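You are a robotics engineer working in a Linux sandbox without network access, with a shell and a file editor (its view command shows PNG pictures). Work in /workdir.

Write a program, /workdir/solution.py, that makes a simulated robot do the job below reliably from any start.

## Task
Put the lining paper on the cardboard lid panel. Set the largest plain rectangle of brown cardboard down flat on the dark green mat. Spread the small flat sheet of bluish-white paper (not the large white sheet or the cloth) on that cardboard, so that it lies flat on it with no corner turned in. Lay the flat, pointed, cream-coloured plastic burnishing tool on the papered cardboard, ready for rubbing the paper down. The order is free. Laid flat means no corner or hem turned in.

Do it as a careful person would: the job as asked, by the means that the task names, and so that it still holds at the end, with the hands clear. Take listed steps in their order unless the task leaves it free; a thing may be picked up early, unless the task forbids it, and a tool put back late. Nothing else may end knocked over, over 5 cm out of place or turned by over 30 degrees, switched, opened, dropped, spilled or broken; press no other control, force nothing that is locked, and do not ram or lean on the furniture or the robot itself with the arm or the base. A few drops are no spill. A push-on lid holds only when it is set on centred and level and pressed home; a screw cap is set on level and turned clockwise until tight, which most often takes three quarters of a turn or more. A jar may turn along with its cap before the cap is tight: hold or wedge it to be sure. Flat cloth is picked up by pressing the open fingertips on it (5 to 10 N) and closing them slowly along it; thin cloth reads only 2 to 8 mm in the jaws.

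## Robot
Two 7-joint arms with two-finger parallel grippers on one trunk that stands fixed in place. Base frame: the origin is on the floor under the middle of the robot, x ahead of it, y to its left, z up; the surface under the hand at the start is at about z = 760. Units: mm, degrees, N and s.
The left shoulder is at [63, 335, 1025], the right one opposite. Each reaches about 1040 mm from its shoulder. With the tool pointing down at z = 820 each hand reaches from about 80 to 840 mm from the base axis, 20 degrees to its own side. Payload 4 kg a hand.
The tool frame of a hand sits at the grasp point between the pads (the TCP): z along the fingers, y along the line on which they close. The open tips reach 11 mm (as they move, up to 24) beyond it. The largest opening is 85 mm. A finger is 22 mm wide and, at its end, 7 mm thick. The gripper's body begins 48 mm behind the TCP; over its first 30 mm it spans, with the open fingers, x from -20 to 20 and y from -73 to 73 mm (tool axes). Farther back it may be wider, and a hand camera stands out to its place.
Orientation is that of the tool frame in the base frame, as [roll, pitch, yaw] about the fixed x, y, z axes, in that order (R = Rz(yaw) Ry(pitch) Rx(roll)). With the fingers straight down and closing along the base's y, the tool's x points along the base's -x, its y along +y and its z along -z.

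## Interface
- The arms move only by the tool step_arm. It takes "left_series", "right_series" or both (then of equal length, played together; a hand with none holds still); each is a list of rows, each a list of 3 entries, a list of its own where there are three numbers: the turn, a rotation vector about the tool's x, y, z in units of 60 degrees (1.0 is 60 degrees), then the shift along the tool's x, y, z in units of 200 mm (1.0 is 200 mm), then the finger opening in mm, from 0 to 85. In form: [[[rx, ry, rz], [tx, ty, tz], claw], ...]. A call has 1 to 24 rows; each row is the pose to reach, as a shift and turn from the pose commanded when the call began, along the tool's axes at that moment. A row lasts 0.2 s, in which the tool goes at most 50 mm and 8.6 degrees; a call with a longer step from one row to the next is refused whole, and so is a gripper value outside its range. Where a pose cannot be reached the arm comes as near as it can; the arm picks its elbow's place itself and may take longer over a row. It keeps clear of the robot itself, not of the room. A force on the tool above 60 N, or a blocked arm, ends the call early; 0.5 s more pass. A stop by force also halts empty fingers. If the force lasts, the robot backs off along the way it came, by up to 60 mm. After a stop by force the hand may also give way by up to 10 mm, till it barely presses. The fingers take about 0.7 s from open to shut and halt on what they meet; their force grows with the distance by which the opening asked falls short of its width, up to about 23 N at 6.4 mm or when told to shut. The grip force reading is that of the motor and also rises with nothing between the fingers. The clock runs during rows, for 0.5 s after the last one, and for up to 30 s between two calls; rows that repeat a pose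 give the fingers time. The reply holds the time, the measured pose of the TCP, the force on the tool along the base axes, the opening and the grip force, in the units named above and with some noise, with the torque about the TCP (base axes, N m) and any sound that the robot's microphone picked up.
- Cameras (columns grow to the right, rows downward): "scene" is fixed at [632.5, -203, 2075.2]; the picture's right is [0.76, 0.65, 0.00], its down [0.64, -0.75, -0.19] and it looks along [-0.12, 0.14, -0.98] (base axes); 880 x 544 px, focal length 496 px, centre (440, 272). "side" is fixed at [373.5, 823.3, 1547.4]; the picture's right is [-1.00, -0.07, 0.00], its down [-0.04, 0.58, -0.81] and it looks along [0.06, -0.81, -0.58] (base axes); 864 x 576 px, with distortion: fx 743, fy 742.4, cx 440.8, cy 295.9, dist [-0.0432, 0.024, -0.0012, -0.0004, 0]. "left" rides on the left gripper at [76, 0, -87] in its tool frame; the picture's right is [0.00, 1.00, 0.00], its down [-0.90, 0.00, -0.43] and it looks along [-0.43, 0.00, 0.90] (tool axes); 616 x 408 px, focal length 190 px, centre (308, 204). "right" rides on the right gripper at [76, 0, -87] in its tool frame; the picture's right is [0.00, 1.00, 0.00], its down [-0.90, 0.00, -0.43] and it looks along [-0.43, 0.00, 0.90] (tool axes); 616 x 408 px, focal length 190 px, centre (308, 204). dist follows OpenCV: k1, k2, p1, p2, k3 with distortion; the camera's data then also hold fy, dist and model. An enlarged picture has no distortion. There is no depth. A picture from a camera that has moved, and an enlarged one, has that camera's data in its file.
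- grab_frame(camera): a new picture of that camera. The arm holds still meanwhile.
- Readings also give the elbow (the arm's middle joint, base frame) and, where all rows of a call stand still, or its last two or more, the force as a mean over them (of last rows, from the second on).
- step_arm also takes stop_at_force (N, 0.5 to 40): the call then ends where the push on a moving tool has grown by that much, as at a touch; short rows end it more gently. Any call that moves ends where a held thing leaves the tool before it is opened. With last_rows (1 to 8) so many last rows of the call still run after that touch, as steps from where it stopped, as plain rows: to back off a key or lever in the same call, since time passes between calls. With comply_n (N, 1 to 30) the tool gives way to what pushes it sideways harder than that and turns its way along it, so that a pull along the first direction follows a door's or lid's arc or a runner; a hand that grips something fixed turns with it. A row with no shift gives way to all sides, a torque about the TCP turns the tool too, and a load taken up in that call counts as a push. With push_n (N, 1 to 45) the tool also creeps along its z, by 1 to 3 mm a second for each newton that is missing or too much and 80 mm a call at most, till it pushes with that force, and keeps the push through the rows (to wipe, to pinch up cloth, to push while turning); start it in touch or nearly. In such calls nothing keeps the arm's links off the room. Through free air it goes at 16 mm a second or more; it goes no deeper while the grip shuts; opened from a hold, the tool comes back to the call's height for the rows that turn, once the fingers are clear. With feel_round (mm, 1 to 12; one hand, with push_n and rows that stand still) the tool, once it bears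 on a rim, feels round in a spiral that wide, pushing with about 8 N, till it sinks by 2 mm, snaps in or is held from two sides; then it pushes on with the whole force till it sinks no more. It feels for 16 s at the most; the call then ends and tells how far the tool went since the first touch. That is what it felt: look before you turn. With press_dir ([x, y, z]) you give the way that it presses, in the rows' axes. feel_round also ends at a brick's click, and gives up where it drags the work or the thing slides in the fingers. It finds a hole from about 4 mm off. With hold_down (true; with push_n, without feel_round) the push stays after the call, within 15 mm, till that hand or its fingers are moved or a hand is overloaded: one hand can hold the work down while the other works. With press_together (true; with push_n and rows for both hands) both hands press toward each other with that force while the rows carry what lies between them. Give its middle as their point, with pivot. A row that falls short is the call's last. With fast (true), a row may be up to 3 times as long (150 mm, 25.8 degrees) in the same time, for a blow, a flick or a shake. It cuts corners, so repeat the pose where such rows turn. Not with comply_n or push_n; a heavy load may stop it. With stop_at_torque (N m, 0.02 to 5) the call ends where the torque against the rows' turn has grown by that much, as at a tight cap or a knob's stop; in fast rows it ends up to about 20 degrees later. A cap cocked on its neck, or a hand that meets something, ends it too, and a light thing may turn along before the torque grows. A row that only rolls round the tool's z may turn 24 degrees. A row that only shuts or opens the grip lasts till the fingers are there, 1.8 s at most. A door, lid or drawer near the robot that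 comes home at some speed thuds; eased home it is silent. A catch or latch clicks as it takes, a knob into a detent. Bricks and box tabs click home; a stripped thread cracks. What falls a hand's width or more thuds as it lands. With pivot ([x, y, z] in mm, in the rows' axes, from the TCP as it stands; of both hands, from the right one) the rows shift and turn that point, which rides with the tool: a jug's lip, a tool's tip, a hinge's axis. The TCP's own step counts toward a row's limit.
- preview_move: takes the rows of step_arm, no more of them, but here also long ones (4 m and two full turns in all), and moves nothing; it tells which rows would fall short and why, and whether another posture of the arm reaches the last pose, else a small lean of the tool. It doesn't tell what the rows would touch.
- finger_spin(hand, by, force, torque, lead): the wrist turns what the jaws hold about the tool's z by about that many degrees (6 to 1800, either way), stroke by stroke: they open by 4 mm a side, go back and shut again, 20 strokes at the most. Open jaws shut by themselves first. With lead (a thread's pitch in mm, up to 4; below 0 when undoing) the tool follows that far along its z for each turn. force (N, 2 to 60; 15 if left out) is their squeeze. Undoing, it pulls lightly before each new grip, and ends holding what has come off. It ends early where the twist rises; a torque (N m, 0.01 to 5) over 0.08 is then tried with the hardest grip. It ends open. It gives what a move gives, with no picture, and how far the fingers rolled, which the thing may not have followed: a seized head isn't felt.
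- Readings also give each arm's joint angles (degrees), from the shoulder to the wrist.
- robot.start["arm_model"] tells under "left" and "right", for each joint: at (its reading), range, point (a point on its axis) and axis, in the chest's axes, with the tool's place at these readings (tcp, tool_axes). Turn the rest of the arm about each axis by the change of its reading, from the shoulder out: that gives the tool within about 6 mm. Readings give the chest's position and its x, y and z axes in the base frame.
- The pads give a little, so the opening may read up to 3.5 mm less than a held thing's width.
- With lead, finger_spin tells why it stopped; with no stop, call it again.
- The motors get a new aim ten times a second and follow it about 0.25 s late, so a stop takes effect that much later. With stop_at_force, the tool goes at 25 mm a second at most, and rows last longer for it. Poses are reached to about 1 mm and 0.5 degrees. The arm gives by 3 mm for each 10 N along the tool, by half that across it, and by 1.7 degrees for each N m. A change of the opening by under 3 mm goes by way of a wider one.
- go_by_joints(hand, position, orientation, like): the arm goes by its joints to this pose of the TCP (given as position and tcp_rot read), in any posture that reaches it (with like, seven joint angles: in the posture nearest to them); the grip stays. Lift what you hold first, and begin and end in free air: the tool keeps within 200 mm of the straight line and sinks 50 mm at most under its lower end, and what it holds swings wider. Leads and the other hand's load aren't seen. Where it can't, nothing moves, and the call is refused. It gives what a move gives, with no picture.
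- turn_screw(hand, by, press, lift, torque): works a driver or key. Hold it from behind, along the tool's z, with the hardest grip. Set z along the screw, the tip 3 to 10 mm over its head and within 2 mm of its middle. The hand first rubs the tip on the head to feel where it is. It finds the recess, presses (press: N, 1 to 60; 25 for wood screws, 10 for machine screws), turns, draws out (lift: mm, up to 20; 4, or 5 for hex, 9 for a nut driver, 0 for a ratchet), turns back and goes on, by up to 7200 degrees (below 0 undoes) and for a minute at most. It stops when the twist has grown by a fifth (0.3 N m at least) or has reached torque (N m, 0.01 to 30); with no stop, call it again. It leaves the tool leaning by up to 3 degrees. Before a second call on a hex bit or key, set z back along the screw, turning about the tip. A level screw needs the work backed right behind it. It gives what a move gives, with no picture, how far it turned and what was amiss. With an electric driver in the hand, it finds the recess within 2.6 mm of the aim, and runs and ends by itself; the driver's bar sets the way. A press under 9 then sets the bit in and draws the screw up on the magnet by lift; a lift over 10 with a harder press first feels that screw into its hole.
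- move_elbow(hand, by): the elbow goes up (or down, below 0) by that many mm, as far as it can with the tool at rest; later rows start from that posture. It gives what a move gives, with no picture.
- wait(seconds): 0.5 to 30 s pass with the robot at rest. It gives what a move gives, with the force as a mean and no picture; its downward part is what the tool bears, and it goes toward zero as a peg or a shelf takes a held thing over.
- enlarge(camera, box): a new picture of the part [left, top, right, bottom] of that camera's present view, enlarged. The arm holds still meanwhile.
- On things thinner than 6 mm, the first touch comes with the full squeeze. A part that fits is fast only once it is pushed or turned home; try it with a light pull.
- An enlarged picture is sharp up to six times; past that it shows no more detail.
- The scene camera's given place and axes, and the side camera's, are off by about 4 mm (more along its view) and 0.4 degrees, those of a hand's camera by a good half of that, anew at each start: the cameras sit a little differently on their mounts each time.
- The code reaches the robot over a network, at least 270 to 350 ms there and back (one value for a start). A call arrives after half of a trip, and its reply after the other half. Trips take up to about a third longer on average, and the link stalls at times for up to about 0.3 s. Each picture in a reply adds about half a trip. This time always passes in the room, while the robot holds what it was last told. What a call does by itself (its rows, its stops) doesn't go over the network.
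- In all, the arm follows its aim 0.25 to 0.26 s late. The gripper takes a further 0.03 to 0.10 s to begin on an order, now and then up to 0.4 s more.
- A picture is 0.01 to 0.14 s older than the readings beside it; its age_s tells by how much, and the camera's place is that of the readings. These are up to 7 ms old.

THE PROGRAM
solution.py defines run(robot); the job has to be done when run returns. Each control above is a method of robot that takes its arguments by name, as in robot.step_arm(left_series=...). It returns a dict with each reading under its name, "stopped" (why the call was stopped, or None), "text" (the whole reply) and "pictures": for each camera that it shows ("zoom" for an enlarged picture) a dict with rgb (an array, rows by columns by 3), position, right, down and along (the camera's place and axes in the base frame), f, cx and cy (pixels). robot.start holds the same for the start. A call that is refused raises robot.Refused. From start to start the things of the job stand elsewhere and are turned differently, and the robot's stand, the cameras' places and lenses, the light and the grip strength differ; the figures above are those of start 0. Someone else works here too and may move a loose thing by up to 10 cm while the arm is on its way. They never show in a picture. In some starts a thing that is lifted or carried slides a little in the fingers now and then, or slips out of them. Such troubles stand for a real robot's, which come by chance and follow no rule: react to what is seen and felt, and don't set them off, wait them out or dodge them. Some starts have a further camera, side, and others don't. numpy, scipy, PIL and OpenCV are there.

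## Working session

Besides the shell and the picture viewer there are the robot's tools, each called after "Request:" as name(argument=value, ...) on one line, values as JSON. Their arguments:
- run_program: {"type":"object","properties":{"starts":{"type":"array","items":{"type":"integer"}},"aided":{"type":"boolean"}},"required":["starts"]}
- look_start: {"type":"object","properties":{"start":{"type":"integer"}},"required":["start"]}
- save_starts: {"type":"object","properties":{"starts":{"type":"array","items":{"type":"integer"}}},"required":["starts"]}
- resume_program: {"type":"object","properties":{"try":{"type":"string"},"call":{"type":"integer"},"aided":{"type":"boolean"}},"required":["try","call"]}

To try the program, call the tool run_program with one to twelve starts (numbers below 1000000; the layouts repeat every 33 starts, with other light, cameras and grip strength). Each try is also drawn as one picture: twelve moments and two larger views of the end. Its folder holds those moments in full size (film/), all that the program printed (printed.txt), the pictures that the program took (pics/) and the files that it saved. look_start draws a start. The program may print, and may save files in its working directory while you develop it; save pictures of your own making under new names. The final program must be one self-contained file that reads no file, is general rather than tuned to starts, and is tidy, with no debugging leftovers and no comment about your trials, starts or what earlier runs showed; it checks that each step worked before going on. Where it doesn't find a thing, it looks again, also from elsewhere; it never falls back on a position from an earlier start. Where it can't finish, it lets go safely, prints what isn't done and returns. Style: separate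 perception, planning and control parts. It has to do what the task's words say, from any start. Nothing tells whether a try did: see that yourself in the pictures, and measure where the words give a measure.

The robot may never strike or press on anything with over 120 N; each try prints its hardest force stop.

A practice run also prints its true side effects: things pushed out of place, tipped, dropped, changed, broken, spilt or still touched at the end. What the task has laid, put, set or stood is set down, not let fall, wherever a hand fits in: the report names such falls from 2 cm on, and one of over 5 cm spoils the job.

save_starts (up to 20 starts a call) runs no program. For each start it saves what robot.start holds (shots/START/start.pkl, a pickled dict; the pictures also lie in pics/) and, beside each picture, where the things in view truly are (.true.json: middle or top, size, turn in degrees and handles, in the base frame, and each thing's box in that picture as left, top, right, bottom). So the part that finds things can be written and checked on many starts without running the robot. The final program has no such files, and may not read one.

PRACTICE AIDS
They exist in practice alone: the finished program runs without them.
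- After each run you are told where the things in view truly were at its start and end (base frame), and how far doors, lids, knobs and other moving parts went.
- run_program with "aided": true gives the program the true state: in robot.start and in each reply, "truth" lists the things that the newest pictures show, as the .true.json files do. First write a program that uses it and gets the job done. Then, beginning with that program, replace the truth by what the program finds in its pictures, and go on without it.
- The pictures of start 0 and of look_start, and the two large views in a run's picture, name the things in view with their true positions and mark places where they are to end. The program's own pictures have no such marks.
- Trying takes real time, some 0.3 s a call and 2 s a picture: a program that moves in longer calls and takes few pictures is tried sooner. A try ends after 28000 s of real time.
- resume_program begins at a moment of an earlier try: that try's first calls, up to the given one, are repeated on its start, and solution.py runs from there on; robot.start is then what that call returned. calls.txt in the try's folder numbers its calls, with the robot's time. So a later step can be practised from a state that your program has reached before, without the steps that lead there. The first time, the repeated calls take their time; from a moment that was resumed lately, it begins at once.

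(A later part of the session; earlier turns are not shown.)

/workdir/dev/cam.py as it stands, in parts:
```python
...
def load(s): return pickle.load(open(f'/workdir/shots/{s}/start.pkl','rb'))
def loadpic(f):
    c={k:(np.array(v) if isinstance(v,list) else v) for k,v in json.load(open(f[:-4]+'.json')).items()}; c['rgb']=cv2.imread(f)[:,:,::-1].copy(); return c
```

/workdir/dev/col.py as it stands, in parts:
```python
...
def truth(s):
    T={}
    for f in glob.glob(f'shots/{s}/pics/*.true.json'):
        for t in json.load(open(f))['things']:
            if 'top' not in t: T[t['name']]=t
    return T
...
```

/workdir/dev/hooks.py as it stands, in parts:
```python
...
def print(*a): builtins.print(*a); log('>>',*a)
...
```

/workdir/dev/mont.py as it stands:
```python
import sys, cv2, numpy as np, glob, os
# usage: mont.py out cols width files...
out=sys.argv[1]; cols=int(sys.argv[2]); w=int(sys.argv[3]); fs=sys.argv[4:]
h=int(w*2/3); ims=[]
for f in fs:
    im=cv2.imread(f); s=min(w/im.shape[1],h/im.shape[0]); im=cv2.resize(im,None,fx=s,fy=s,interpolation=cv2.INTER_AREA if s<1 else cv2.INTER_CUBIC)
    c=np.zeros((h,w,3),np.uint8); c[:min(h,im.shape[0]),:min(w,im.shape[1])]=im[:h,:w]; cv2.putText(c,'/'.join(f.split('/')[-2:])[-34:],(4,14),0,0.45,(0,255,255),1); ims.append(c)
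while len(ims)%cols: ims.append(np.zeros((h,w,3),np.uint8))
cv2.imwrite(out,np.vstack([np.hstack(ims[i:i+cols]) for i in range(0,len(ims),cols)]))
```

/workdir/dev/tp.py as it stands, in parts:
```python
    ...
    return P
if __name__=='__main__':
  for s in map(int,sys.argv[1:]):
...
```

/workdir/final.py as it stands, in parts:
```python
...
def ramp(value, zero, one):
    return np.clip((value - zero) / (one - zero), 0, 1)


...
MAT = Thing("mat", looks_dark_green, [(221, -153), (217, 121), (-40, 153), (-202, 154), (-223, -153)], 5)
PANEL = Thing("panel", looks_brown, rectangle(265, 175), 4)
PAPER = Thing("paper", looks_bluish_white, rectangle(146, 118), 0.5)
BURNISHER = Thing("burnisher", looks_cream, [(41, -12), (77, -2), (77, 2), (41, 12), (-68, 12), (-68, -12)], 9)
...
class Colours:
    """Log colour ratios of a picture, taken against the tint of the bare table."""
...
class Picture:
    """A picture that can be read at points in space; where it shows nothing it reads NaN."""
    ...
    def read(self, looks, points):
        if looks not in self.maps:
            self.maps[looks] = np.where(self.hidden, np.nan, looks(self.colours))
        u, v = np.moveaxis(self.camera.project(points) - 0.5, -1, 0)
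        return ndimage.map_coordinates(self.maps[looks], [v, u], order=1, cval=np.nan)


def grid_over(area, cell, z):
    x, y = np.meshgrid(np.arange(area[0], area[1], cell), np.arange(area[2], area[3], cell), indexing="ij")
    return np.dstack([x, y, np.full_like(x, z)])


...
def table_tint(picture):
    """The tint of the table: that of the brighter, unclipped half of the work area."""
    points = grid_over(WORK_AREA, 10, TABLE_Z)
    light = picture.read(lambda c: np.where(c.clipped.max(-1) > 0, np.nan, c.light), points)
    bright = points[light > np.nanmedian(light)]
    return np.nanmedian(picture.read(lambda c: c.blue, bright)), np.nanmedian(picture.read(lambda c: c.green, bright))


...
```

```bash
cd /workdir && cat src/e_job.py dev/hooks.py dev/build.sh
```

```text
# ======================================================================================
# The job
# ======================================================================================

class Job:
    """Looks at what is still to be done, does the next step and looks again."""

    MOST_STEPS = 16

    def __init__(self, robot):
        readings = dict(robot.start)
        self.left, self.right = Arm(robot, readings, "left"), Arm(robot, readings, "right")
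        self.scene = Scene(Eyes(robot, {"left": self.left, "right": self.right}))
        self.steps = [
            (self.panel_is_on_mat, self.set_panel_on_mat, "the panel does not lie flat on the mat"),
            (self.paper_is_on_panel, self.spread_paper_on_panel, "the paper does not lie flat on the panel"),
            (self.burnisher_is_on_paper, self.lay_burnisher_on_paper, "the burnisher does not lie on the paper"),
        ]

    def do(self):
        finished = 0
        for _ in range(self.MOST_STEPS):
            try:
                for finished, (is_done, act, _) in enumerate(self.steps):
                    if not is_done():
                        act()
                        break
                else:
                    print("Done: the panel is on the mat, the paper on the panel and the burnisher on the paper.")
                    return
            except Trouble as trouble:
                print(f"Trouble: {trouble}.")
                self.get_clear()
        self.get_clear()
        print("Not done:", "; ".join(complaint for _, _, complaint in self.steps[finished:]))

    # ---- looking -----------------------------------------------------------------------

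    def where(self, thing):
        """A thing's last known pose; if there is none it is searched for, from several places."""
        for lookout in (None, *LOOKOUTS):
            if thing not in self.scene.poses:
                if lookout:
                    self.right.travel(viewpoint(np.array(lookout), 320), opening=85)
                self.scene.search()
        if thing not in self.scene.poses:
            raise Trouble(f"the {thing.name} is nowhere to be seen")
        return self.scene.poses[thing]

    def see(self, thing, cameras=("right",)):
        """Measure a thing afresh from where the hands are."""
        pose = self.scene.measure(thing, cameras)
        if pose is None:
            raise Trouble(f"the {thing.name} is not seen where it should be")
        return pose

    def inspect(self, *things):
        """Bring the right hand over the first of the things and measure them all."""
        self.right.travel(viewpoint(self.where(things[0]).p), opening=85)
        for thing in sorted(things, key=STACK.index):
            self.see(thing)

    def panel_is_on_mat(self):
        self.where(MAT)
        return not self.scene.is_raised(self.where(PANEL)) and self.scene.margin(PANEL, MAT) > 3

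    def paper_is_on_panel(self):
        self.where(PAPER)
        return self.scene.margin(PAPER, PANEL) > 5

    def burnisher_is_on_paper(self):
        self.where(BURNISHER)
        return self.scene.margin(BURNISHER, PAPER) > -20

    # ---- the three steps ---------------------------------------------------------------

    def set_panel_on_mat(self):
        self.left.travel(LEFT_HAND_POST)
        self.inspect(MAT)
        goal = self.scene.resting(PANEL, plan_panel_place(self.where(MAT)))
        panel, grip = self.take_raised_panel()
        self.lower_panel(plan_set_down(panel, grip, goal, creep=8))
        self.left.travel(LEFT_HAND_POST)
        self.scene.poses[PANEL] = goal
        self.inspect(PANEL, MAT)

    def spread_paper_on_panel(self):
        self.left.travel(LEFT_HAND_POST)
        self.inspect(PAPER)
        if PANEL.depth_inside(self.where(PANEL), self.where(PAPER).p) > 10:
            self.slide(PAPER, self.where(PANEL))
        elif self.bring_to_edge(PAPER):
            paper, grip = self.scoop_up(PAPER)
            goal = self.scene.resting(PAPER, self.panel_place_now())
            self.lay_paper(plan_set_down(paper, grip, goal, creep=5))
            self.scene.poses[PAPER] = goal
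        else:
            return
        self.inspect(PAPER, PANEL)

    def lay_burnisher_on_paper(self):
        self.move_burnisher(plan_burnisher_place(self.where(PAPER)))
        self.inspect(BURNISHER, PAPER, PANEL)

    def panel_place_now(self):
        """The panel's close measurement, unless a look from afar shows it has been moved since."""
        known = self.where(PANEL)
        seen = self.scene.measure(PANEL, ["left"])
        if seen is None:
            del self.scene.poses[PANEL]
            self.scene.search()
            seen = self.scene.poses.get(PANEL)
        moved = seen and not known.agrees_with(seen.facing(known.yaw), 14, 5)
        self.scene.poses[PANEL] = seen if moved else known
        return self.scene.poses[PANEL]

    # ---- taking up and laying down sheets ----------------------------------------------

    def check_hold(self, thing):
        if not self.right.is_holding:
            raise Trouble(f"the {thing.name} is not in the fingers")

    def take_raised_panel(self):
        """Take the panel by its side from the support it lies on. Gives its pose and the grip."""
        arm = self.right
        inset = PANEL_BITE - finger_reach(PANEL.thickness)
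        arm.travel(FINGERS_SIDEWAYS.pose, opening=40)
        self.left.travel(viewpoint(self.where(PANEL).p, 300, "left"))
        arm.move(held_at(plan_raised_grip(self.see(PANEL, ["left"])), [-70, 0, 100], 0), step=45, turn=7.5)
        panel = self.see(PANEL, ["left", "right"])
        grip = plan_raised_grip(panel)
        arm.move(held_at(grip, [-55, 0, 0], 0))
        if not panel.agrees_with(self.see(PANEL, ["left"]).facing(panel.yaw), 12, 5):
            raise Trouble("the panel has moved")
        arm.move(held_at(grip, [inset, 0, 0], 0), step=15)
        arm.grip(0)
        self.check_hold(PANEL)
        arm.shift(50 * UP, step=15)
        arm.move(held_at(Pose(grip.p, yawed(grip.yaw)), [inset - 60, 0, 60], 0), step=20)
        self.check_hold(PANEL)
        return panel, grip

    def lower_panel(self, grip):
        """Carry the panel over, tilt it, stand its far side on the mat and ease the near side down."""
        arm, pitch = self.right, 19
        far_side = grip @ Pose([2 * PANEL.half[1], 0, 0])
        hold = Pose([0, 0, PANEL_BITE - finger_reach(PANEL.thickness) - 2 * PANEL.half[1]])
        height = arm.pose.p[2] - grip.p[2]
        arm.move(held_at(far_side, [0, 0, height], 0) @ hold, step=25, turn=5)
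        self.check_hold(PANEL)
        arm.move(held_at(far_side, [0, 0, 20], pitch) @ hold, step=20, turn=4)
        self.check_hold(PANEL)
        arm.touch_down(32, 1.5)
        self.slip_out(grip.shifted(-PANEL.thickness / 2 * UP), pitch, PANEL_BITE)

    def scoop_up(self, thing):
        """Put a finger under the overhanging side of a sheet and close on it, so nothing is creased."""
        arm, opening = self.right, 30
        sheet = self.where(thing)
        grip = plan_scoop(thing, sheet, self.scene.edge)
        arm.travel(held_at(grip, [-10, -82, 240], 10), opening=opening)
        arm.move(lower_finger_at(grip, [-12, 0, 40], 36, opening))
        arm.move(lower_finger_at(grip, [-12, 0, -12], 36, opening), step=6, stop_at_force=5)
        arm.move(lower_finger_at(grip, [16, 0, -12], 36, opening), step=6)
        arm.move(lower_finger_at(grip, [PAPER_BITE, 0, 25], 15, opening), step=4, turn=2.5)
        arm.move(lower_finger_at(grip, [PAPER_BITE, 0, 25], 15, 0), opening=0, step=3)
        arm.grip(0)
        self.check_hold(thing)
        arm.shift(100 * UP, step=15)
        arm.move(held_at(grip, [15, -72, 260], 10), step=25)
        self.check_hold(thing)
        arm.move(held_at(grip @ Pose([-60, -322, 0], yawed(-45)), [0, 0, 260], 10), step=25)
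        self.check_hold(thing)
        return sheet, grip

    def lay_paper(self, grip):
        """Touch the hanging corner down beyond its place and draw the sheet back, which spreads it."""
        arm = self.right
        arm.move(held_at(grip, [60, -45, 190], 15), step=25)
        self.check_hold(PAPER)
        arm.move(held_at(grip, [60, -45, 130], 15), step=20)
        arm.move(held_at(grip, [3, 0, 50], 22), step=8)
        self.slip_out(grip, 22, PAPER_BITE)

    def slip_out(self, surface, pitch, bite):
        """Open with the lower finger as a ramp, rest its tip on the surface and draw it away."""
        arm, last_pitch, last_opening = self.right, 38, 40
        opening = arm.opening
        first = surface.inverse().apply(arm.pose.apply([0, opening / 2, finger_reach(opening) - bite]))
        last = [first[0] - 6, first[1], bite * sin(last_pitch) + FINGER_THICKNESS * cos(last_pitch) + 4]
        steps = []
        for share in np.linspace(0, 1, 13)[1:]:
            width = np.interp(share, [0, 0.67], [opening, last_opening])
            side = first + share * (last - first)
            steps.append((lower_finger_at(surface, side, pitch + share * (last_pitch - pitch), width, bite), width))
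        arm.play(steps)
        arm.touch_down(10, 2)
        arm.move(arm.pose.shifted(2 * UP), arm.pose.shifted(surface.R @ [-34, 0, 2]), step=4)
        arm.move(Pose(arm.pose.p + surface.R @ [-30, 0, 170], sideways(surface.yaw, 20)))

    # ---- sliding sheets ----------------------------------------------------------------

    def drag(self, route, hold):
        """Set the open fingertips on a sheet and slide it along; hold is the tool's pose on the sheet."""
        arm = self.right
        first, *rest = (pose @ hold for pose in route)
        arm.travel(within_reach(backed_off(first, 200)), opening=DRAG_OPENING)
        arm.move(first.shifted(10 * UP))
        if not arm.touch_down(20, 2):
            raise Trouble("the fingertips met nothing")
        arm.press_along([pose.shifted((first.p[2] - pose.p[2]) * UP) for pose in rest], 3)
        arm.shift(15 * UP, step=8)

    def slide(self, thing, goal):
        """Slide a sheet that lies nearly right to its place."""
        start = self.where(thing)
        goal = self.scene.resting(thing, goal.facing(start.yaw))
        tool = fingertips_on(start.apply([0, 0, thing.thickness / 2]), bearing(start.p), 30, DRAG_OPENING)
        self.drag([start, goal], start.inverse() @ tool)
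        self.right.move(backed_off(self.right.pose, 200))
        self.scene.poses[thing] = goal

    def bring_to_edge(self, thing):
        """Slide a sheet out over the table's edge. Tells whether it then lies ready to be scooped up."""
        scene = self.scene
        start = self.where(thing)
        if not plan_scoop(thing, start, scene.edge):
            table = scene.table_map()
            table.erase(thing, start)
            route = plan_route(table, thing, start, plan_overhang(thing, scene.edge, start.p[2]))
            if self.burnisher_blocks(thing, route):
                self.park_burnisher(thing, route, table)
                return False
            inward = max(OVERHANG + 36 - thing.half[0], 0)
            self.drag(route, fingertips_on([inward, 0, thing.thickness / 2], 0, 0, DRAG_OPENING))
            self.right.shift(130 * UP, opening=85)
            scene.poses[thing] = route[-1]
        scene.measure_edge("right", self.see(thing).p)
        self.right.shift(max(990 - self.right.pose.p[2], 0) * UP)
        return plan_scoop(thing, self.where(thing), scene.edge) is not None

    # ---- the burnisher -----------------------------------------------------------------

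    def burnisher_blocks(self, thing, route):
        self.scene.poses.pop(BURNISHER, None)
        self.scene.search()
        burnisher = self.scene.poses.get(BURNISHER)
        return bool(burnisher) and any(thing.depth_inside(pose, burnisher.apply(BURNISHER.rim)).max() > -10
                                       for pose in route)

    def park_burnisher(self, thing, route, table):
        table.erase(BURNISHER, self.where(BURNISHER))
        for pose in route:
            table.add(thing, pose)
        self.move_burnisher(plan_parking(table))
        self.inspect(BURNISHER)

    def move_burnisher(self, goal):
        arm = self.right
        goal = self.scene.resting(BURNISHER, goal)
        self.inspect(BURNISHER)
        burnisher, table = self.where(BURNISHER), self.scene.table_map()
        table.erase(BURNISHER, burnisher)
        for pick, place in plan_burnisher_moves(burnisher, goal, table):
            above = within_reach(backed_off(pick, 230))
            if arm.can_reach(above, pick):
                break
        else:
            raise Trouble("the burnisher is out of reach")
        arm.travel(above, opening=BURNISHER_OPENING)
        for height in (55, 8):
            seen = self.see(BURNISHER).facing(burnisher.yaw)
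            if not seen.agrees_with(burnisher, 20, 12):
                raise Trouble("the burnisher has moved")
            arm.move((seen @ burnisher.inverse() @ pick).shifted(height * UP), step=25)
        arm.touch_down(20, 2)
        arm.shift(3.5 * UP)
        arm.grip(0)
        self.check_hold(BURNISHER)
        arm.shift(200 * UP, step=25)
        self.check_hold(BURNISHER)
        arm.travel(within_reach(place.shifted(200 * UP)))
        self.check_hold(BURNISHER)
        arm.move(place.shifted(22 * UP), step=25)
        arm.touch_down(30, 3)
        arm.shift(1 * UP)
        arm.grip(45)
        arm.move(arm.pose.shifted(25 * UP), within_reach(arm.pose.shifted(200 * UP)))
        self.scene.poses[BURNISHER] = goal

    # ---- after trouble -----------------------------------------------------------------

    def get_clear(self):
        """Put down whatever is held, raise the hand and forget where the things lay."""
        arm = self.right
        self.scene.poses.clear()
        try:
            if arm.is_holding:
                self.put_down_here()
            if arm.pose.p[2] < 960:
                back = backed_off(arm.pose, 40)
                arm.move(back, within_reach(back.shifted((1000 - back.p[2]) * UP)), step=25)
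            self.left.travel(LEFT_HAND_POST)
        except Trouble as trouble:
            print(f"Trouble while getting clear: {trouble}.")

    def put_down_here(self):
        arm = self.right
        if posture_for(arm.pose) is FINGERS_SIDEWAYS:
            arm.move(Pose(arm.pose.p, sideways(azimuth(arm.pose.R[:, 2]), 22)))
        arm.touch_down(arm.pose.p[2] - TABLE_Z, 3)
        arm.grip(45)


def run(robot):
    Job(robot).do()

# ---- dev hooks
import builtins, traceback
np.set_printoptions(precision=1, suppress=True, linewidth=170)
_f=open('log.txt','w'); _T={}
def log(*a): builtins.print(*a,file=_f,flush=True)
def print(*a): builtins.print(*a); log('>>',*a)
def _truth(r):
    for x in (r.get('truth') or []):
        if 'top' not in x: _T[x['name']]=x
    return r
class _Robot:
    def __init__(s,r): s._r=r; s.start=_truth(r.start); s.Refused=r.Refused; s.n=0
    def __getattr__(s,k):
        f=getattr(s._r,k)
        def g(**kw):
            r=_truth(f(**kw)); s.n+=1
            if k in('step_arm','go_by_joints'):
                h='left' if 'left_series' in kw or kw.get('hand')=='left' else 'right'
                st=[x.name for x in traceback.extract_stack() if x.name not in('<module>','run','do','g','_call','play','move','_run') and x.filename==__file__][-2:] if '__file__' in globals() else ''
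                log(f"{s.n} {h[0]} {'/'.join(st)} t={r['t']:.0f} p={np.array(r[h+'_position'])} rot={np.round(r[h+'_tcp_rot'])} w={r[h+'_grip_width']} gf={r[h+'_finger_force']} F={r[h+'_wrist_force']} q={np.round(r[h+'_joint angles'])} el={np.round(r[h+'_elbow'])}"+(f" STOP {r['stopped'][:150]}" if r['stopped'] else ''))
            elif k=='preview_move': log(s.n,'preview',r['text'][:200])
            return r
        return g
_NM={'mat':'craft mat','panel':'lid panel','paper':'lining paper','burnisher':'burnisher'}
_fit=fit_outline; _sup=[]
def fit_outline(*a,**k):
    r=_fit(*a,**k); _sup.append(round(float(r[1]),2)); return r
_measure=Scene.measure
def _m(s,thing,cams,*a,**k):
    _sup.clear(); p=_measure(s,thing,cams,*a,**k); t=_T.get(_NM[thing.name])
    e=''
    if p is not None and t:
        c=p.apply([4.5,0,0]) if thing is BURNISHER else p.p
        e=f"err={c-t['centre']} dyaw={wrap(p.yaw-t['yaw'],180) if 'yaw' in t else 0:.1f}"
    log(f"  {s.eyes.robot.n} SEE {thing.name} {list(cams)} sup={_sup}",None if p is None else f"{p.p} yaw={p.yaw:.1f} tilt={np.degrees(np.arccos(min(1,p.R[2,2]))):.1f}",e, '' if p is not None or not t else f"TRUE {t['centre']} {t.get('yaw')} {t.get('tilt')} {t.get('corners')}")
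    return p
Scene.measure=_m
_me=Scene.measure_edge
def _e(s,*a,**k):
    b=s.edge; _me(s,*a,**k); log('  EDGE',b.p,round(b.yaw,1),'->',s.edge.p,round(s.edge.yaw,1))
Scene.measure_edge=_e
_run=run
def run(robot):
    try: _run(_Robot(robot))
    except Exception: log(traceback.format_exc()); raise
#!/bin/bash
cd /workdir; cat src/a_head.py src/b_perc.py src/c_plan.py src/d_ctrl.py src/e_job.py > final.py
cp final.py solution.py; for f in "$@"; do cat dev/$f.py >> solution.py; done; python3 -m py_compile solution.py && wc -l final.py
```

```bash
cd /workdir && ls runs/ | tail -8; ls runs/012_start14 runs/012_start14/pics | head -70; grep SEE runs/012_start14/log.txt | head -20 | cut -c1-200
```

```text
010_start17
010_start5
010_start6
010_start7
010_start8
011_start14
012_start14
012_start26
runs/012_start14:
calls.txt
film
film.png
log.txt
pics
printed.txt
solution.py

runs/012_start14/pics:
000_left.json
000_left.png
000_right.json
000_right.png
000_scene.json
000_scene.png
000_side.json
000_side.png
001_right.json
001_right.png
002_left.json
002_left.png
003_scene.json
003_scene.png
004_zoom.json
004_zoom.png
005_zoom.json
005_zoom.png
006_zoom.json
006_zoom.png
007_zoom.json
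007_zoom.png
008_zoom.json
008_zoom.png
010_zoom.json
010_zoom.png
011_right.json
011_right.png
012_left.json
012_left.png
013_scene.json
013_scene.png
014_zoom.json
014_zoom.png
015_zoom.json
015_zoom.png
016_zoom.json
016_zoom.png
017_zoom.json
017_zoom.png
018_zoom.json
018_zoom.png
020_zoom.json
020_zoom.png
021_right.json
021_right.png
022_left.json
022_left.png
023_scene.json
023_scene.png
024_zoom.json
024_zoom.png
025_zoom.json
025_zoom.png
026_zoom.json
026_zoom.png
027_zoom.json
027_zoom.png
028_zoom.json
028_zoom.png
  4 SEE mat ['right'] sup=[0.0, 0.0] None  TRUE [779.0, -13.0, 764.0] -90.0 0 None
  5 SEE mat ['left'] sup=[] None  TRUE [779.0, -13.0, 764.0] -90.0 0 None
  6 SEE mat ['scene'] sup=[0.7, 0.46] [769.7 -19.9 762.5] yaw=90.7 tilt=0.0 err=[-9.3 -6.9 -1.5] dyaw=0.7 
  7 SEE panel ['right'] sup=[0.76] [467.1 285.6 907.4] yaw=-179.5 tilt=9.6 err=[-1.9  5.6 -1.6] dyaw=0.5 
  8 SEE paper ['right'] sup=[0.73] [459.6 -47.7 760.2] yaw=91.1 tilt=0.0 err=[-0.4  2.3  0.2] dyaw=0.0 
  9 SEE burnisher ['right'] sup=[1.0, 0.81] [ 324.5 -204.   764.5] yaw=67.0 tilt=0.0 err=[0.3 1.2 0.5] dyaw=0.0 
  13 SEE mat ['right'] sup=[0.0, 0.0] None  TRUE [779.0, -13.0, 764.0] -90.0 0 None
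  14 SEE mat ['left'] sup=[] None  TRUE [779.0, -13.0, 764.0] -90.0 0 None
  15 SEE mat ['scene'] sup=[0.7, 0.44] [769.6 -20.2 762.5] yaw=90.7 tilt=0.0 err=[-9.4 -7.2 -1.5] dyaw=0.7 
  16 SEE panel ['right'] sup=[0.76] [467.1 285.6 907.3] yaw=-179.5 tilt=9.6 err=[-1.9  5.6 -1.7] dyaw=0.5 
  17 SEE paper ['right'] sup=[1.0] [459.4 -47.8 760.2] yaw=91.0 tilt=0.0 err=[-0.6  2.2  0.2] dyaw=0.0 
  18 SEE burnisher ['right'] sup=[1.0, 0.81] [ 324.5 -203.9  764.5] yaw=67.1 tilt=0.0 err=[0.3 1.3 0.5] dyaw=0.1 
  22 SEE mat ['right'] sup=[0.0, 0.0] None  TRUE [779.0, -13.0, 764.0] -90.0 0 None
  23 SEE mat ['left'] sup=[] None  TRUE [779.0, -13.0, 764.0] -90.0 0 None
  24 SEE mat ['scene'] sup=[0.7, 0.45] [769.7 -20.2 762.5] yaw=90.7 tilt=0.0 err=[-9.3 -7.2 -1.5] dyaw=0.7 
  25 SEE panel ['right'] sup=[0.76] [467.1 285.6 907.3] yaw=-179.5 tilt=9.6 err=[-1.9  5.6 -1.7] dyaw=0.5 
  26 SEE paper ['right'] sup=[0.68] [459.4 -47.7 760.2] yaw=91.0 tilt=0.0 err=[-0.6  2.3  0.2] dyaw=0.0 
  27 SEE burnisher ['right'] sup=[1.0, 0.81] [ 324.5 -203.9  764.5] yaw=67.0 tilt=0.0 err=[0.3 1.2 0.5] dyaw=0.0 
  31 SEE mat ['right'] sup=[0.0, 0.0] None  TRUE [779.0, -13.0, 764.0] -90.0 0 None
  32 SEE mat ['left'] sup=[] None  TRUE [779.0, -13.0, 764.0] -90.0 0 None
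```

```bash
cd /workdir && cat dev/cam.py | head -40; python3 dev/mont.py /tmp/m.png 3 500 runs/012_start14/pics/008_zoom.png runs/012_start14/pics/017_zoom.png runs/012_start14/pics/026_zoom.png runs/012_start14/pics/004_zoom.png runs/012_start14/pics/006_zoom.png runs/012_start14/pics/007_zoom.png; cat runs/012_start14/pics/008_zoom.json
```

```text
import numpy as np, cv2, pickle, json, glob
def proj(c,P):
    d=np.asarray(P,float)-c['position']; z=d@c['along']; x=d@c['right']/z; y=d@c['down']/z
    if 'dist' in c:
        k1,k2,p1,p2,k3=c['dist']; r=x*x+y*y; s=1+k1*r+k2*r*r+k3*r**3
        x,y=x*s+2*p1*x*y+p2*(r+2*x*x), y*s+p1*(r+2*y*y)+2*p2*x*y
    return np.stack([c['cx']+c['f']*x,c['cy']+c.get('fy',c['f'])*y],-1)
def ortho(c,z,x0,x1,y0,y1,res=1.):
    xs=np.arange(x1,x0,-res); ys=np.arange(y1,y0,-res)
    X,Y=np.meshgrid(xs,ys,indexing='ij'); uv=proj(c,np.stack([X,Y,np.full_like(X,z)],-1)).astype(np.float32)
    return cv2.remap(c['rgb'],uv[...,0],uv[...,1],cv2.INTER_CUBIC)
def load(s): return pickle.load(open(f'/workdir/shots/{s}/start.pkl','rb'))
def loadpic(f):
    c={k:(np.array(v) if isinstance(v,list) else v) for k,v in json.load(open(f[:-4]+'.json')).items()}; c['rgb']=cv2.imread(f)[:,:,::-1].copy(); return c
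{"position": [290.0, -86.3, 1235.6], "right": [-0.0006, 1.0, -0.0004], "down": [0.9021, 0.0008, 0.4316], "along": [0.4316, -0.0001, -0.902], "f": 1125.1, "cx": 216.3, "cy": 348.9, "age_s": 0.076}
```

View /tmp/m.png

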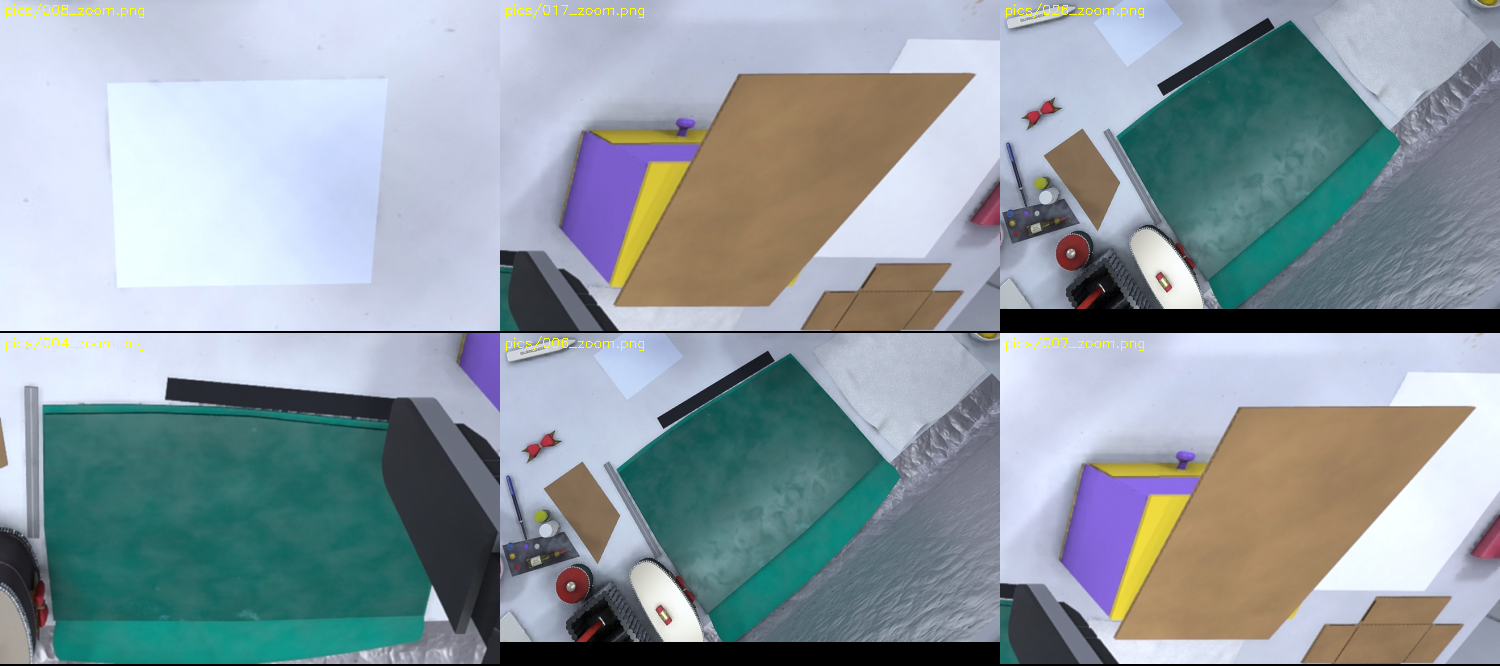

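```bash
cd /workdir && cat > dev/maps.py <<'E'
import sys; sys.path[:0]=['/workdir','/workdir/dev']
from final import *
from cam import loadpic
import json
def tint(run,name):
    d=loadpic(f'{run}/pics/000_{name}.png'); return table_tint(Picture(name,d,(0,0),[]))
if __name__=='__main__':
    run=sys.argv[1]; out=[]
    for a in sys.argv[2:]:
        n,cam,th=a.split(':'); d=loadpic(f'{run}/pics/{int(n):03d}_zoom.png'); t=tint(run,cam); c=Colours(d['rgb'],t)
        looks={'m':MAT,'p':PANEL,'w':PAPER,'b':BURNISHER}[th].looks
        g=lambda x,lo,hi: np.repeat((ramp(x,lo,hi)*255).astype(np.uint8)[...,None],3,2)
        ims=[d['rgb'][:,:,::-1],g(looks(c),0,1),g(c.blue,-.2,.3) if th in'wb' else g(c.blue,-1.2,1.8),g(c.green,-.2,.2) if th in 'wb' else g(c.green,0,1)]
        out.append(np.hstack([cv2.resize(i,(400,270),interpolation=cv2.INTER_AREA) for i in ims])); print(a,np.round(t,3),d['rgb'].shape)
    cv2.imwrite('/tmp/m.png',np.vstack(out))
E
python3 dev/maps.py runs/012_start14 8:right:w 18:right:w 28:right:w 4:right:m 6:scene:m
```

```text
8:right:w [ 0.131 -0.03 ] (408, 616, 3)
18:right:w [ 0.131 -0.03 ] (408, 616, 3)
28:right:w [ 0.131 -0.03 ] (408, 616, 3)
4:right:m [ 0.131 -0.03 ] (408, 616, 3)
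6:scene:m [ 0.169 -0.028] (544, 880, 3)
```

View /tmp/m.png

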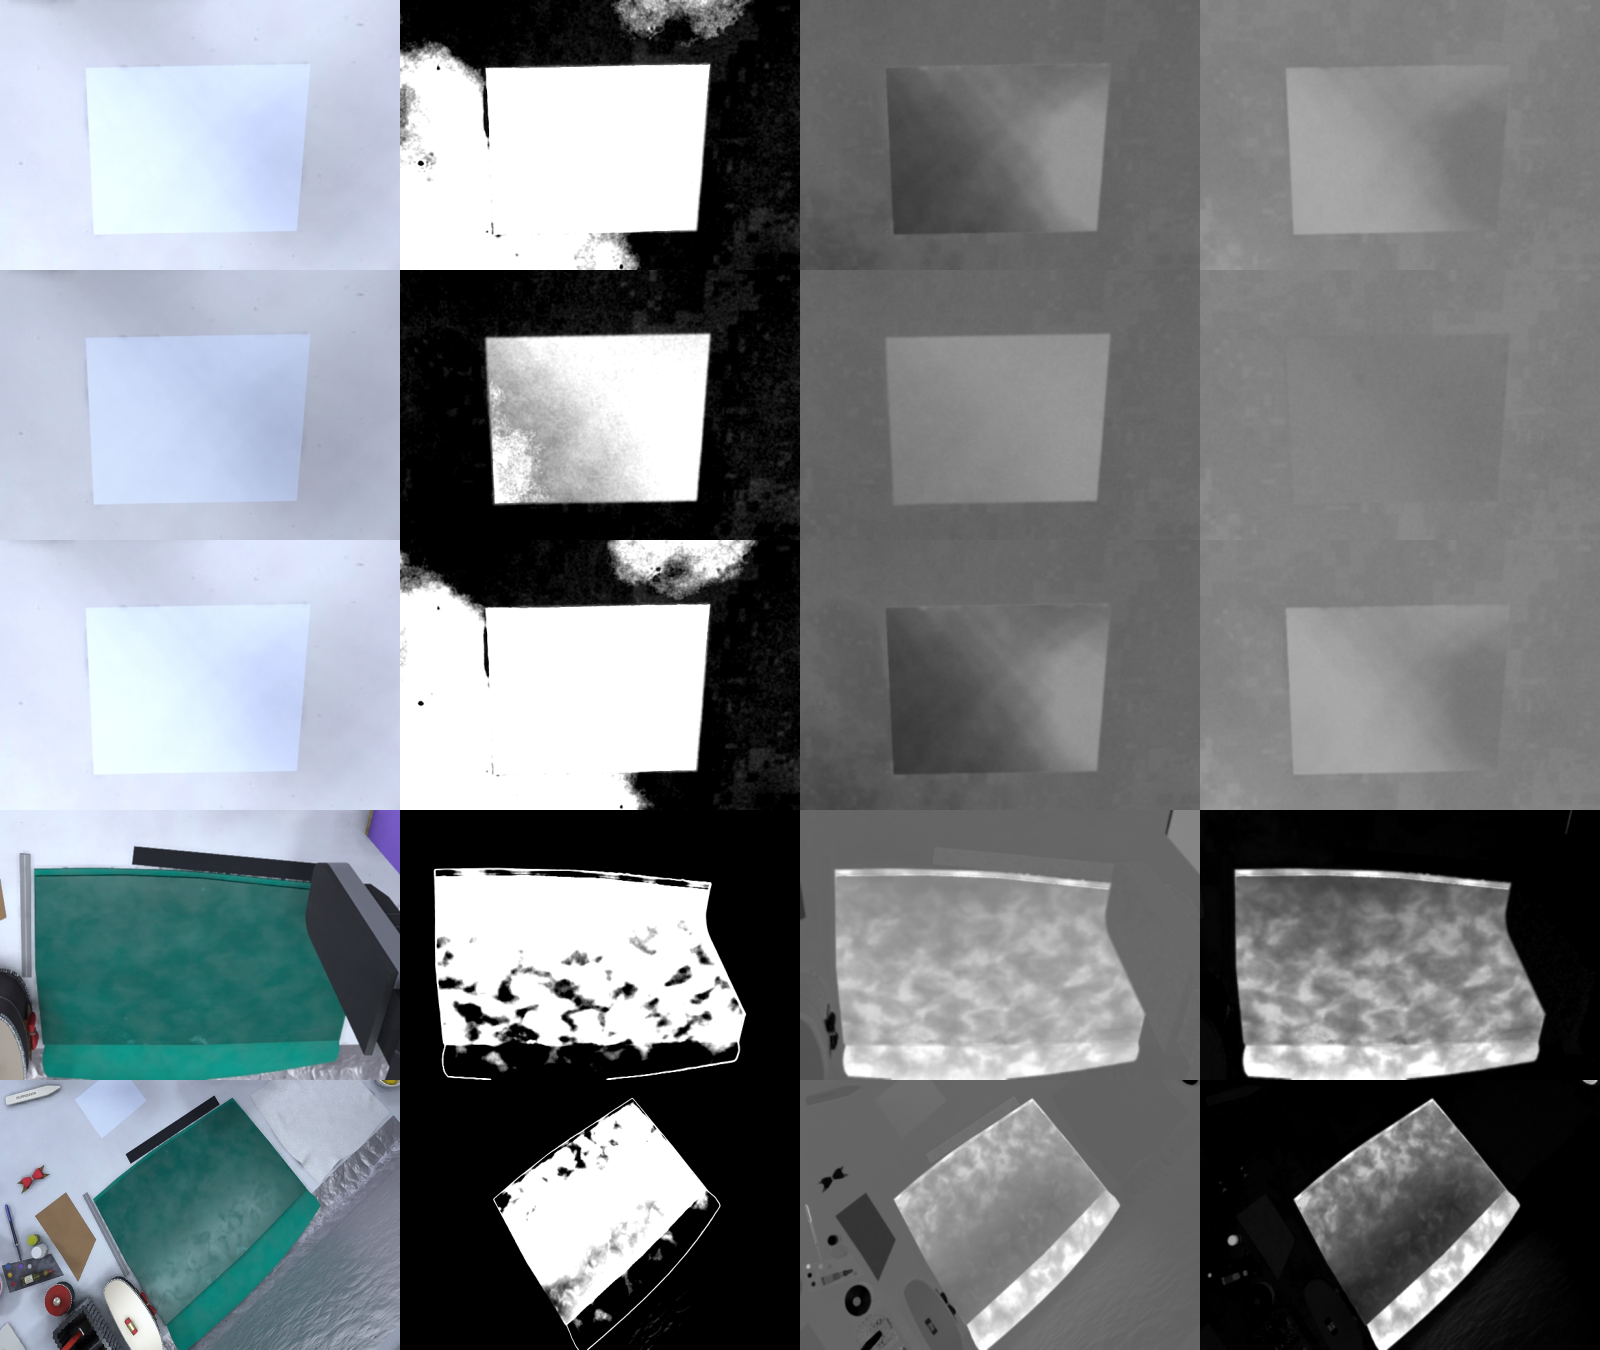

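```bash
cd /workdir && cat dev/col.py | head -20; cat > dev/mc.py <<'E'
import sys; sys.path[:0]=['/workdir','/workdir/dev']
from final import *
from cam import load, loadpic
from col import truth
np.set_printoptions(precision=2,suppress=True,linewidth=170)
def stats(d,t,c0):
    P=Picture('x',d,t,[]); 
    s=cv2.GaussianBlur(d['rgb'].astype(np.float32),(0,0),0.9); white=np.exp(np.percentile(P.colours.light,92))
    chroma=lambda c:(s[...,1]-s[...,0])/white
    gm=grid_over((c0[0]-120,c0[0]+130,c0[1]-180,c0[1]+170),6,765); gp=grid_over((c0[0]+165,c0[0]+190,c0[1]-150,c0[1]+150),3,761)
    o=[]
    for g in (gm,gp):
        gr=P.read(lambda c:c.green,g); ch=P.read(chroma,g); ok=gr>0.08
        o+= [np.percentile(gr[ok],[3,50,97]),np.percentile(ch[ok],[3,50,97])] if ok.sum()>30 else [None,None]
    return o
for s in range(0,33,3):
    S=load(s); T=truth(s); c0=T['craft mat']['centre']
    for n in ('scene','right'):
        d=S['pictures'][n]; t=table_tint(Picture(n,d,(0,0),[])); print(s,n[:2],*stats(d,t,c0))
E
python3 dev/mc.py
```

```text
import sys; sys.path.insert(0,'dev')
from cam import *
np.set_printoptions(precision=2,suppress=True,linewidth=170)
def truth(s):
    T={}
    for f in glob.glob(f'shots/{s}/pics/*.true.json'):
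        for t in json.load(open(f))['things']:
            if 'top' not in t: T[t['name']]=t
    return T
def feat(rgb):
    l=np.log(np.asarray(rgb,float)+4); return np.stack([l.mean(-1),l[...,2]-l[...,0],l[...,1]-(l[...,0]+l[...,2])/2],-1)
def samp(c,P):
    uv=np.round(proj(c,P)).astype(int); H,W=c['rgb'].shape[:2]; ok=(uv[:,0]>=0)&(uv[:,0]<W)&(uv[:,1]>=0)&(uv[:,1]<H)
    return np.median(c['rgb'][uv[ok,1],uv[ok,0]],0) if ok.any() else np.full(3,np.nan)
if __name__=='__main__':
  rng=np.random.default_rng(0)
  for cam in('right','scene'):
    rows={}
    for s in range(33):
        c=load(s)['pictures'][cam]; T=truth(s); r=rng.uniform(-1,1,(300,2))
0 sc [0.18 0.27 0.55] [0.17 0.21 0.29] [0.69 0.82 1.05] [0.45 0.51 0.57]
0 ri [0.34 0.53 0.7 ] [0.24 0.3  0.36] [0.66 0.8  0.99] [0.46 0.53 0.6 ]
3 sc [0.18 0.32 0.61] [0.2  0.24 0.32] [0.68 0.83 1.04] [0.47 0.53 0.59]
3 ri [0.38 0.54 0.69] [0.24 0.29 0.34] [0.68 0.79 0.97] [0.45 0.5  0.55]
6 sc [0.2  0.44 0.71] [0.17 0.25 0.32] [0.68 0.84 1.08] [0.44 0.5  0.56]
6 ri [0.29 0.51 0.72] [0.16 0.28 0.33] [0.66 0.81 1.03] [0.4  0.47 0.54]
9 sc [0.18 0.36 0.64] [0.17 0.23 0.31] [0.65 0.95 1.1 ] [0.42 0.52 0.56]
9 ri [0.37 0.53 0.7 ] [0.25 0.31 0.37] [0.67 0.79 0.99] [0.48 0.55 0.61]
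12 sc [0.18 0.27 0.55] [0.17 0.21 0.3 ] [0.67 0.82 1.05] [0.44 0.5  0.57]
12 ri [0.38 0.52 0.67] [0.23 0.28 0.34] [0.6  0.73 0.92] [0.34 0.44 0.54]
15 sc [0.18 0.36 0.66] [0.16 0.23 0.3 ] [0.67 0.82 1.05] [0.42 0.5  0.56]
15 ri [0.39 0.53 0.68] [0.26 0.32 0.36] [0.61 0.75 0.95] [0.44 0.53 0.6 ]
18 sc [0.19 0.39 0.66] [0.19 0.25 0.31] [0.69 0.85 1.13] [0.43 0.5  0.56]
18 ri [0.34 0.53 0.72] [0.24 0.31 0.36] [0.7  0.83 1.03] [0.48 0.53 0.58]
21 sc [0.22 0.46 0.75] [0.18 0.27 0.34] [0.67 0.83 1.09] [0.45 0.52 0.58]
21 ri [0.41 0.55 0.71] [0.24 0.29 0.34] [0.68 0.81 0.99] [0.45 0.5  0.56]
24 sc [0.17 0.26 0.53] [0.2  0.23 0.31] [0.67 0.81 1.04] [0.48 0.55 0.62]
24 ri [0.3  0.51 0.71] [0.21 0.29 0.35] [0.67 0.8  0.99] [0.46 0.52 0.59]
27 sc [0.18 0.33 0.65] [0.18 0.23 0.32] [0.7  0.84 1.08] [0.45 0.51 0.57]
27 ri [0.28 0.52 0.72] [0.22 0.3  0.34] [0.69 0.82 1.02] [0.45 0.5  0.55]
30 sc [0.19 0.38 0.68] [0.22 0.27 0.33] [0.68 0.85 1.12] [0.44 0.5  0.55]
30 ri [0.39 0.54 0.7 ] [0.25 0.3  0.34] [0.67 0.81 1.02] [0.45 0.5  0.56]
```

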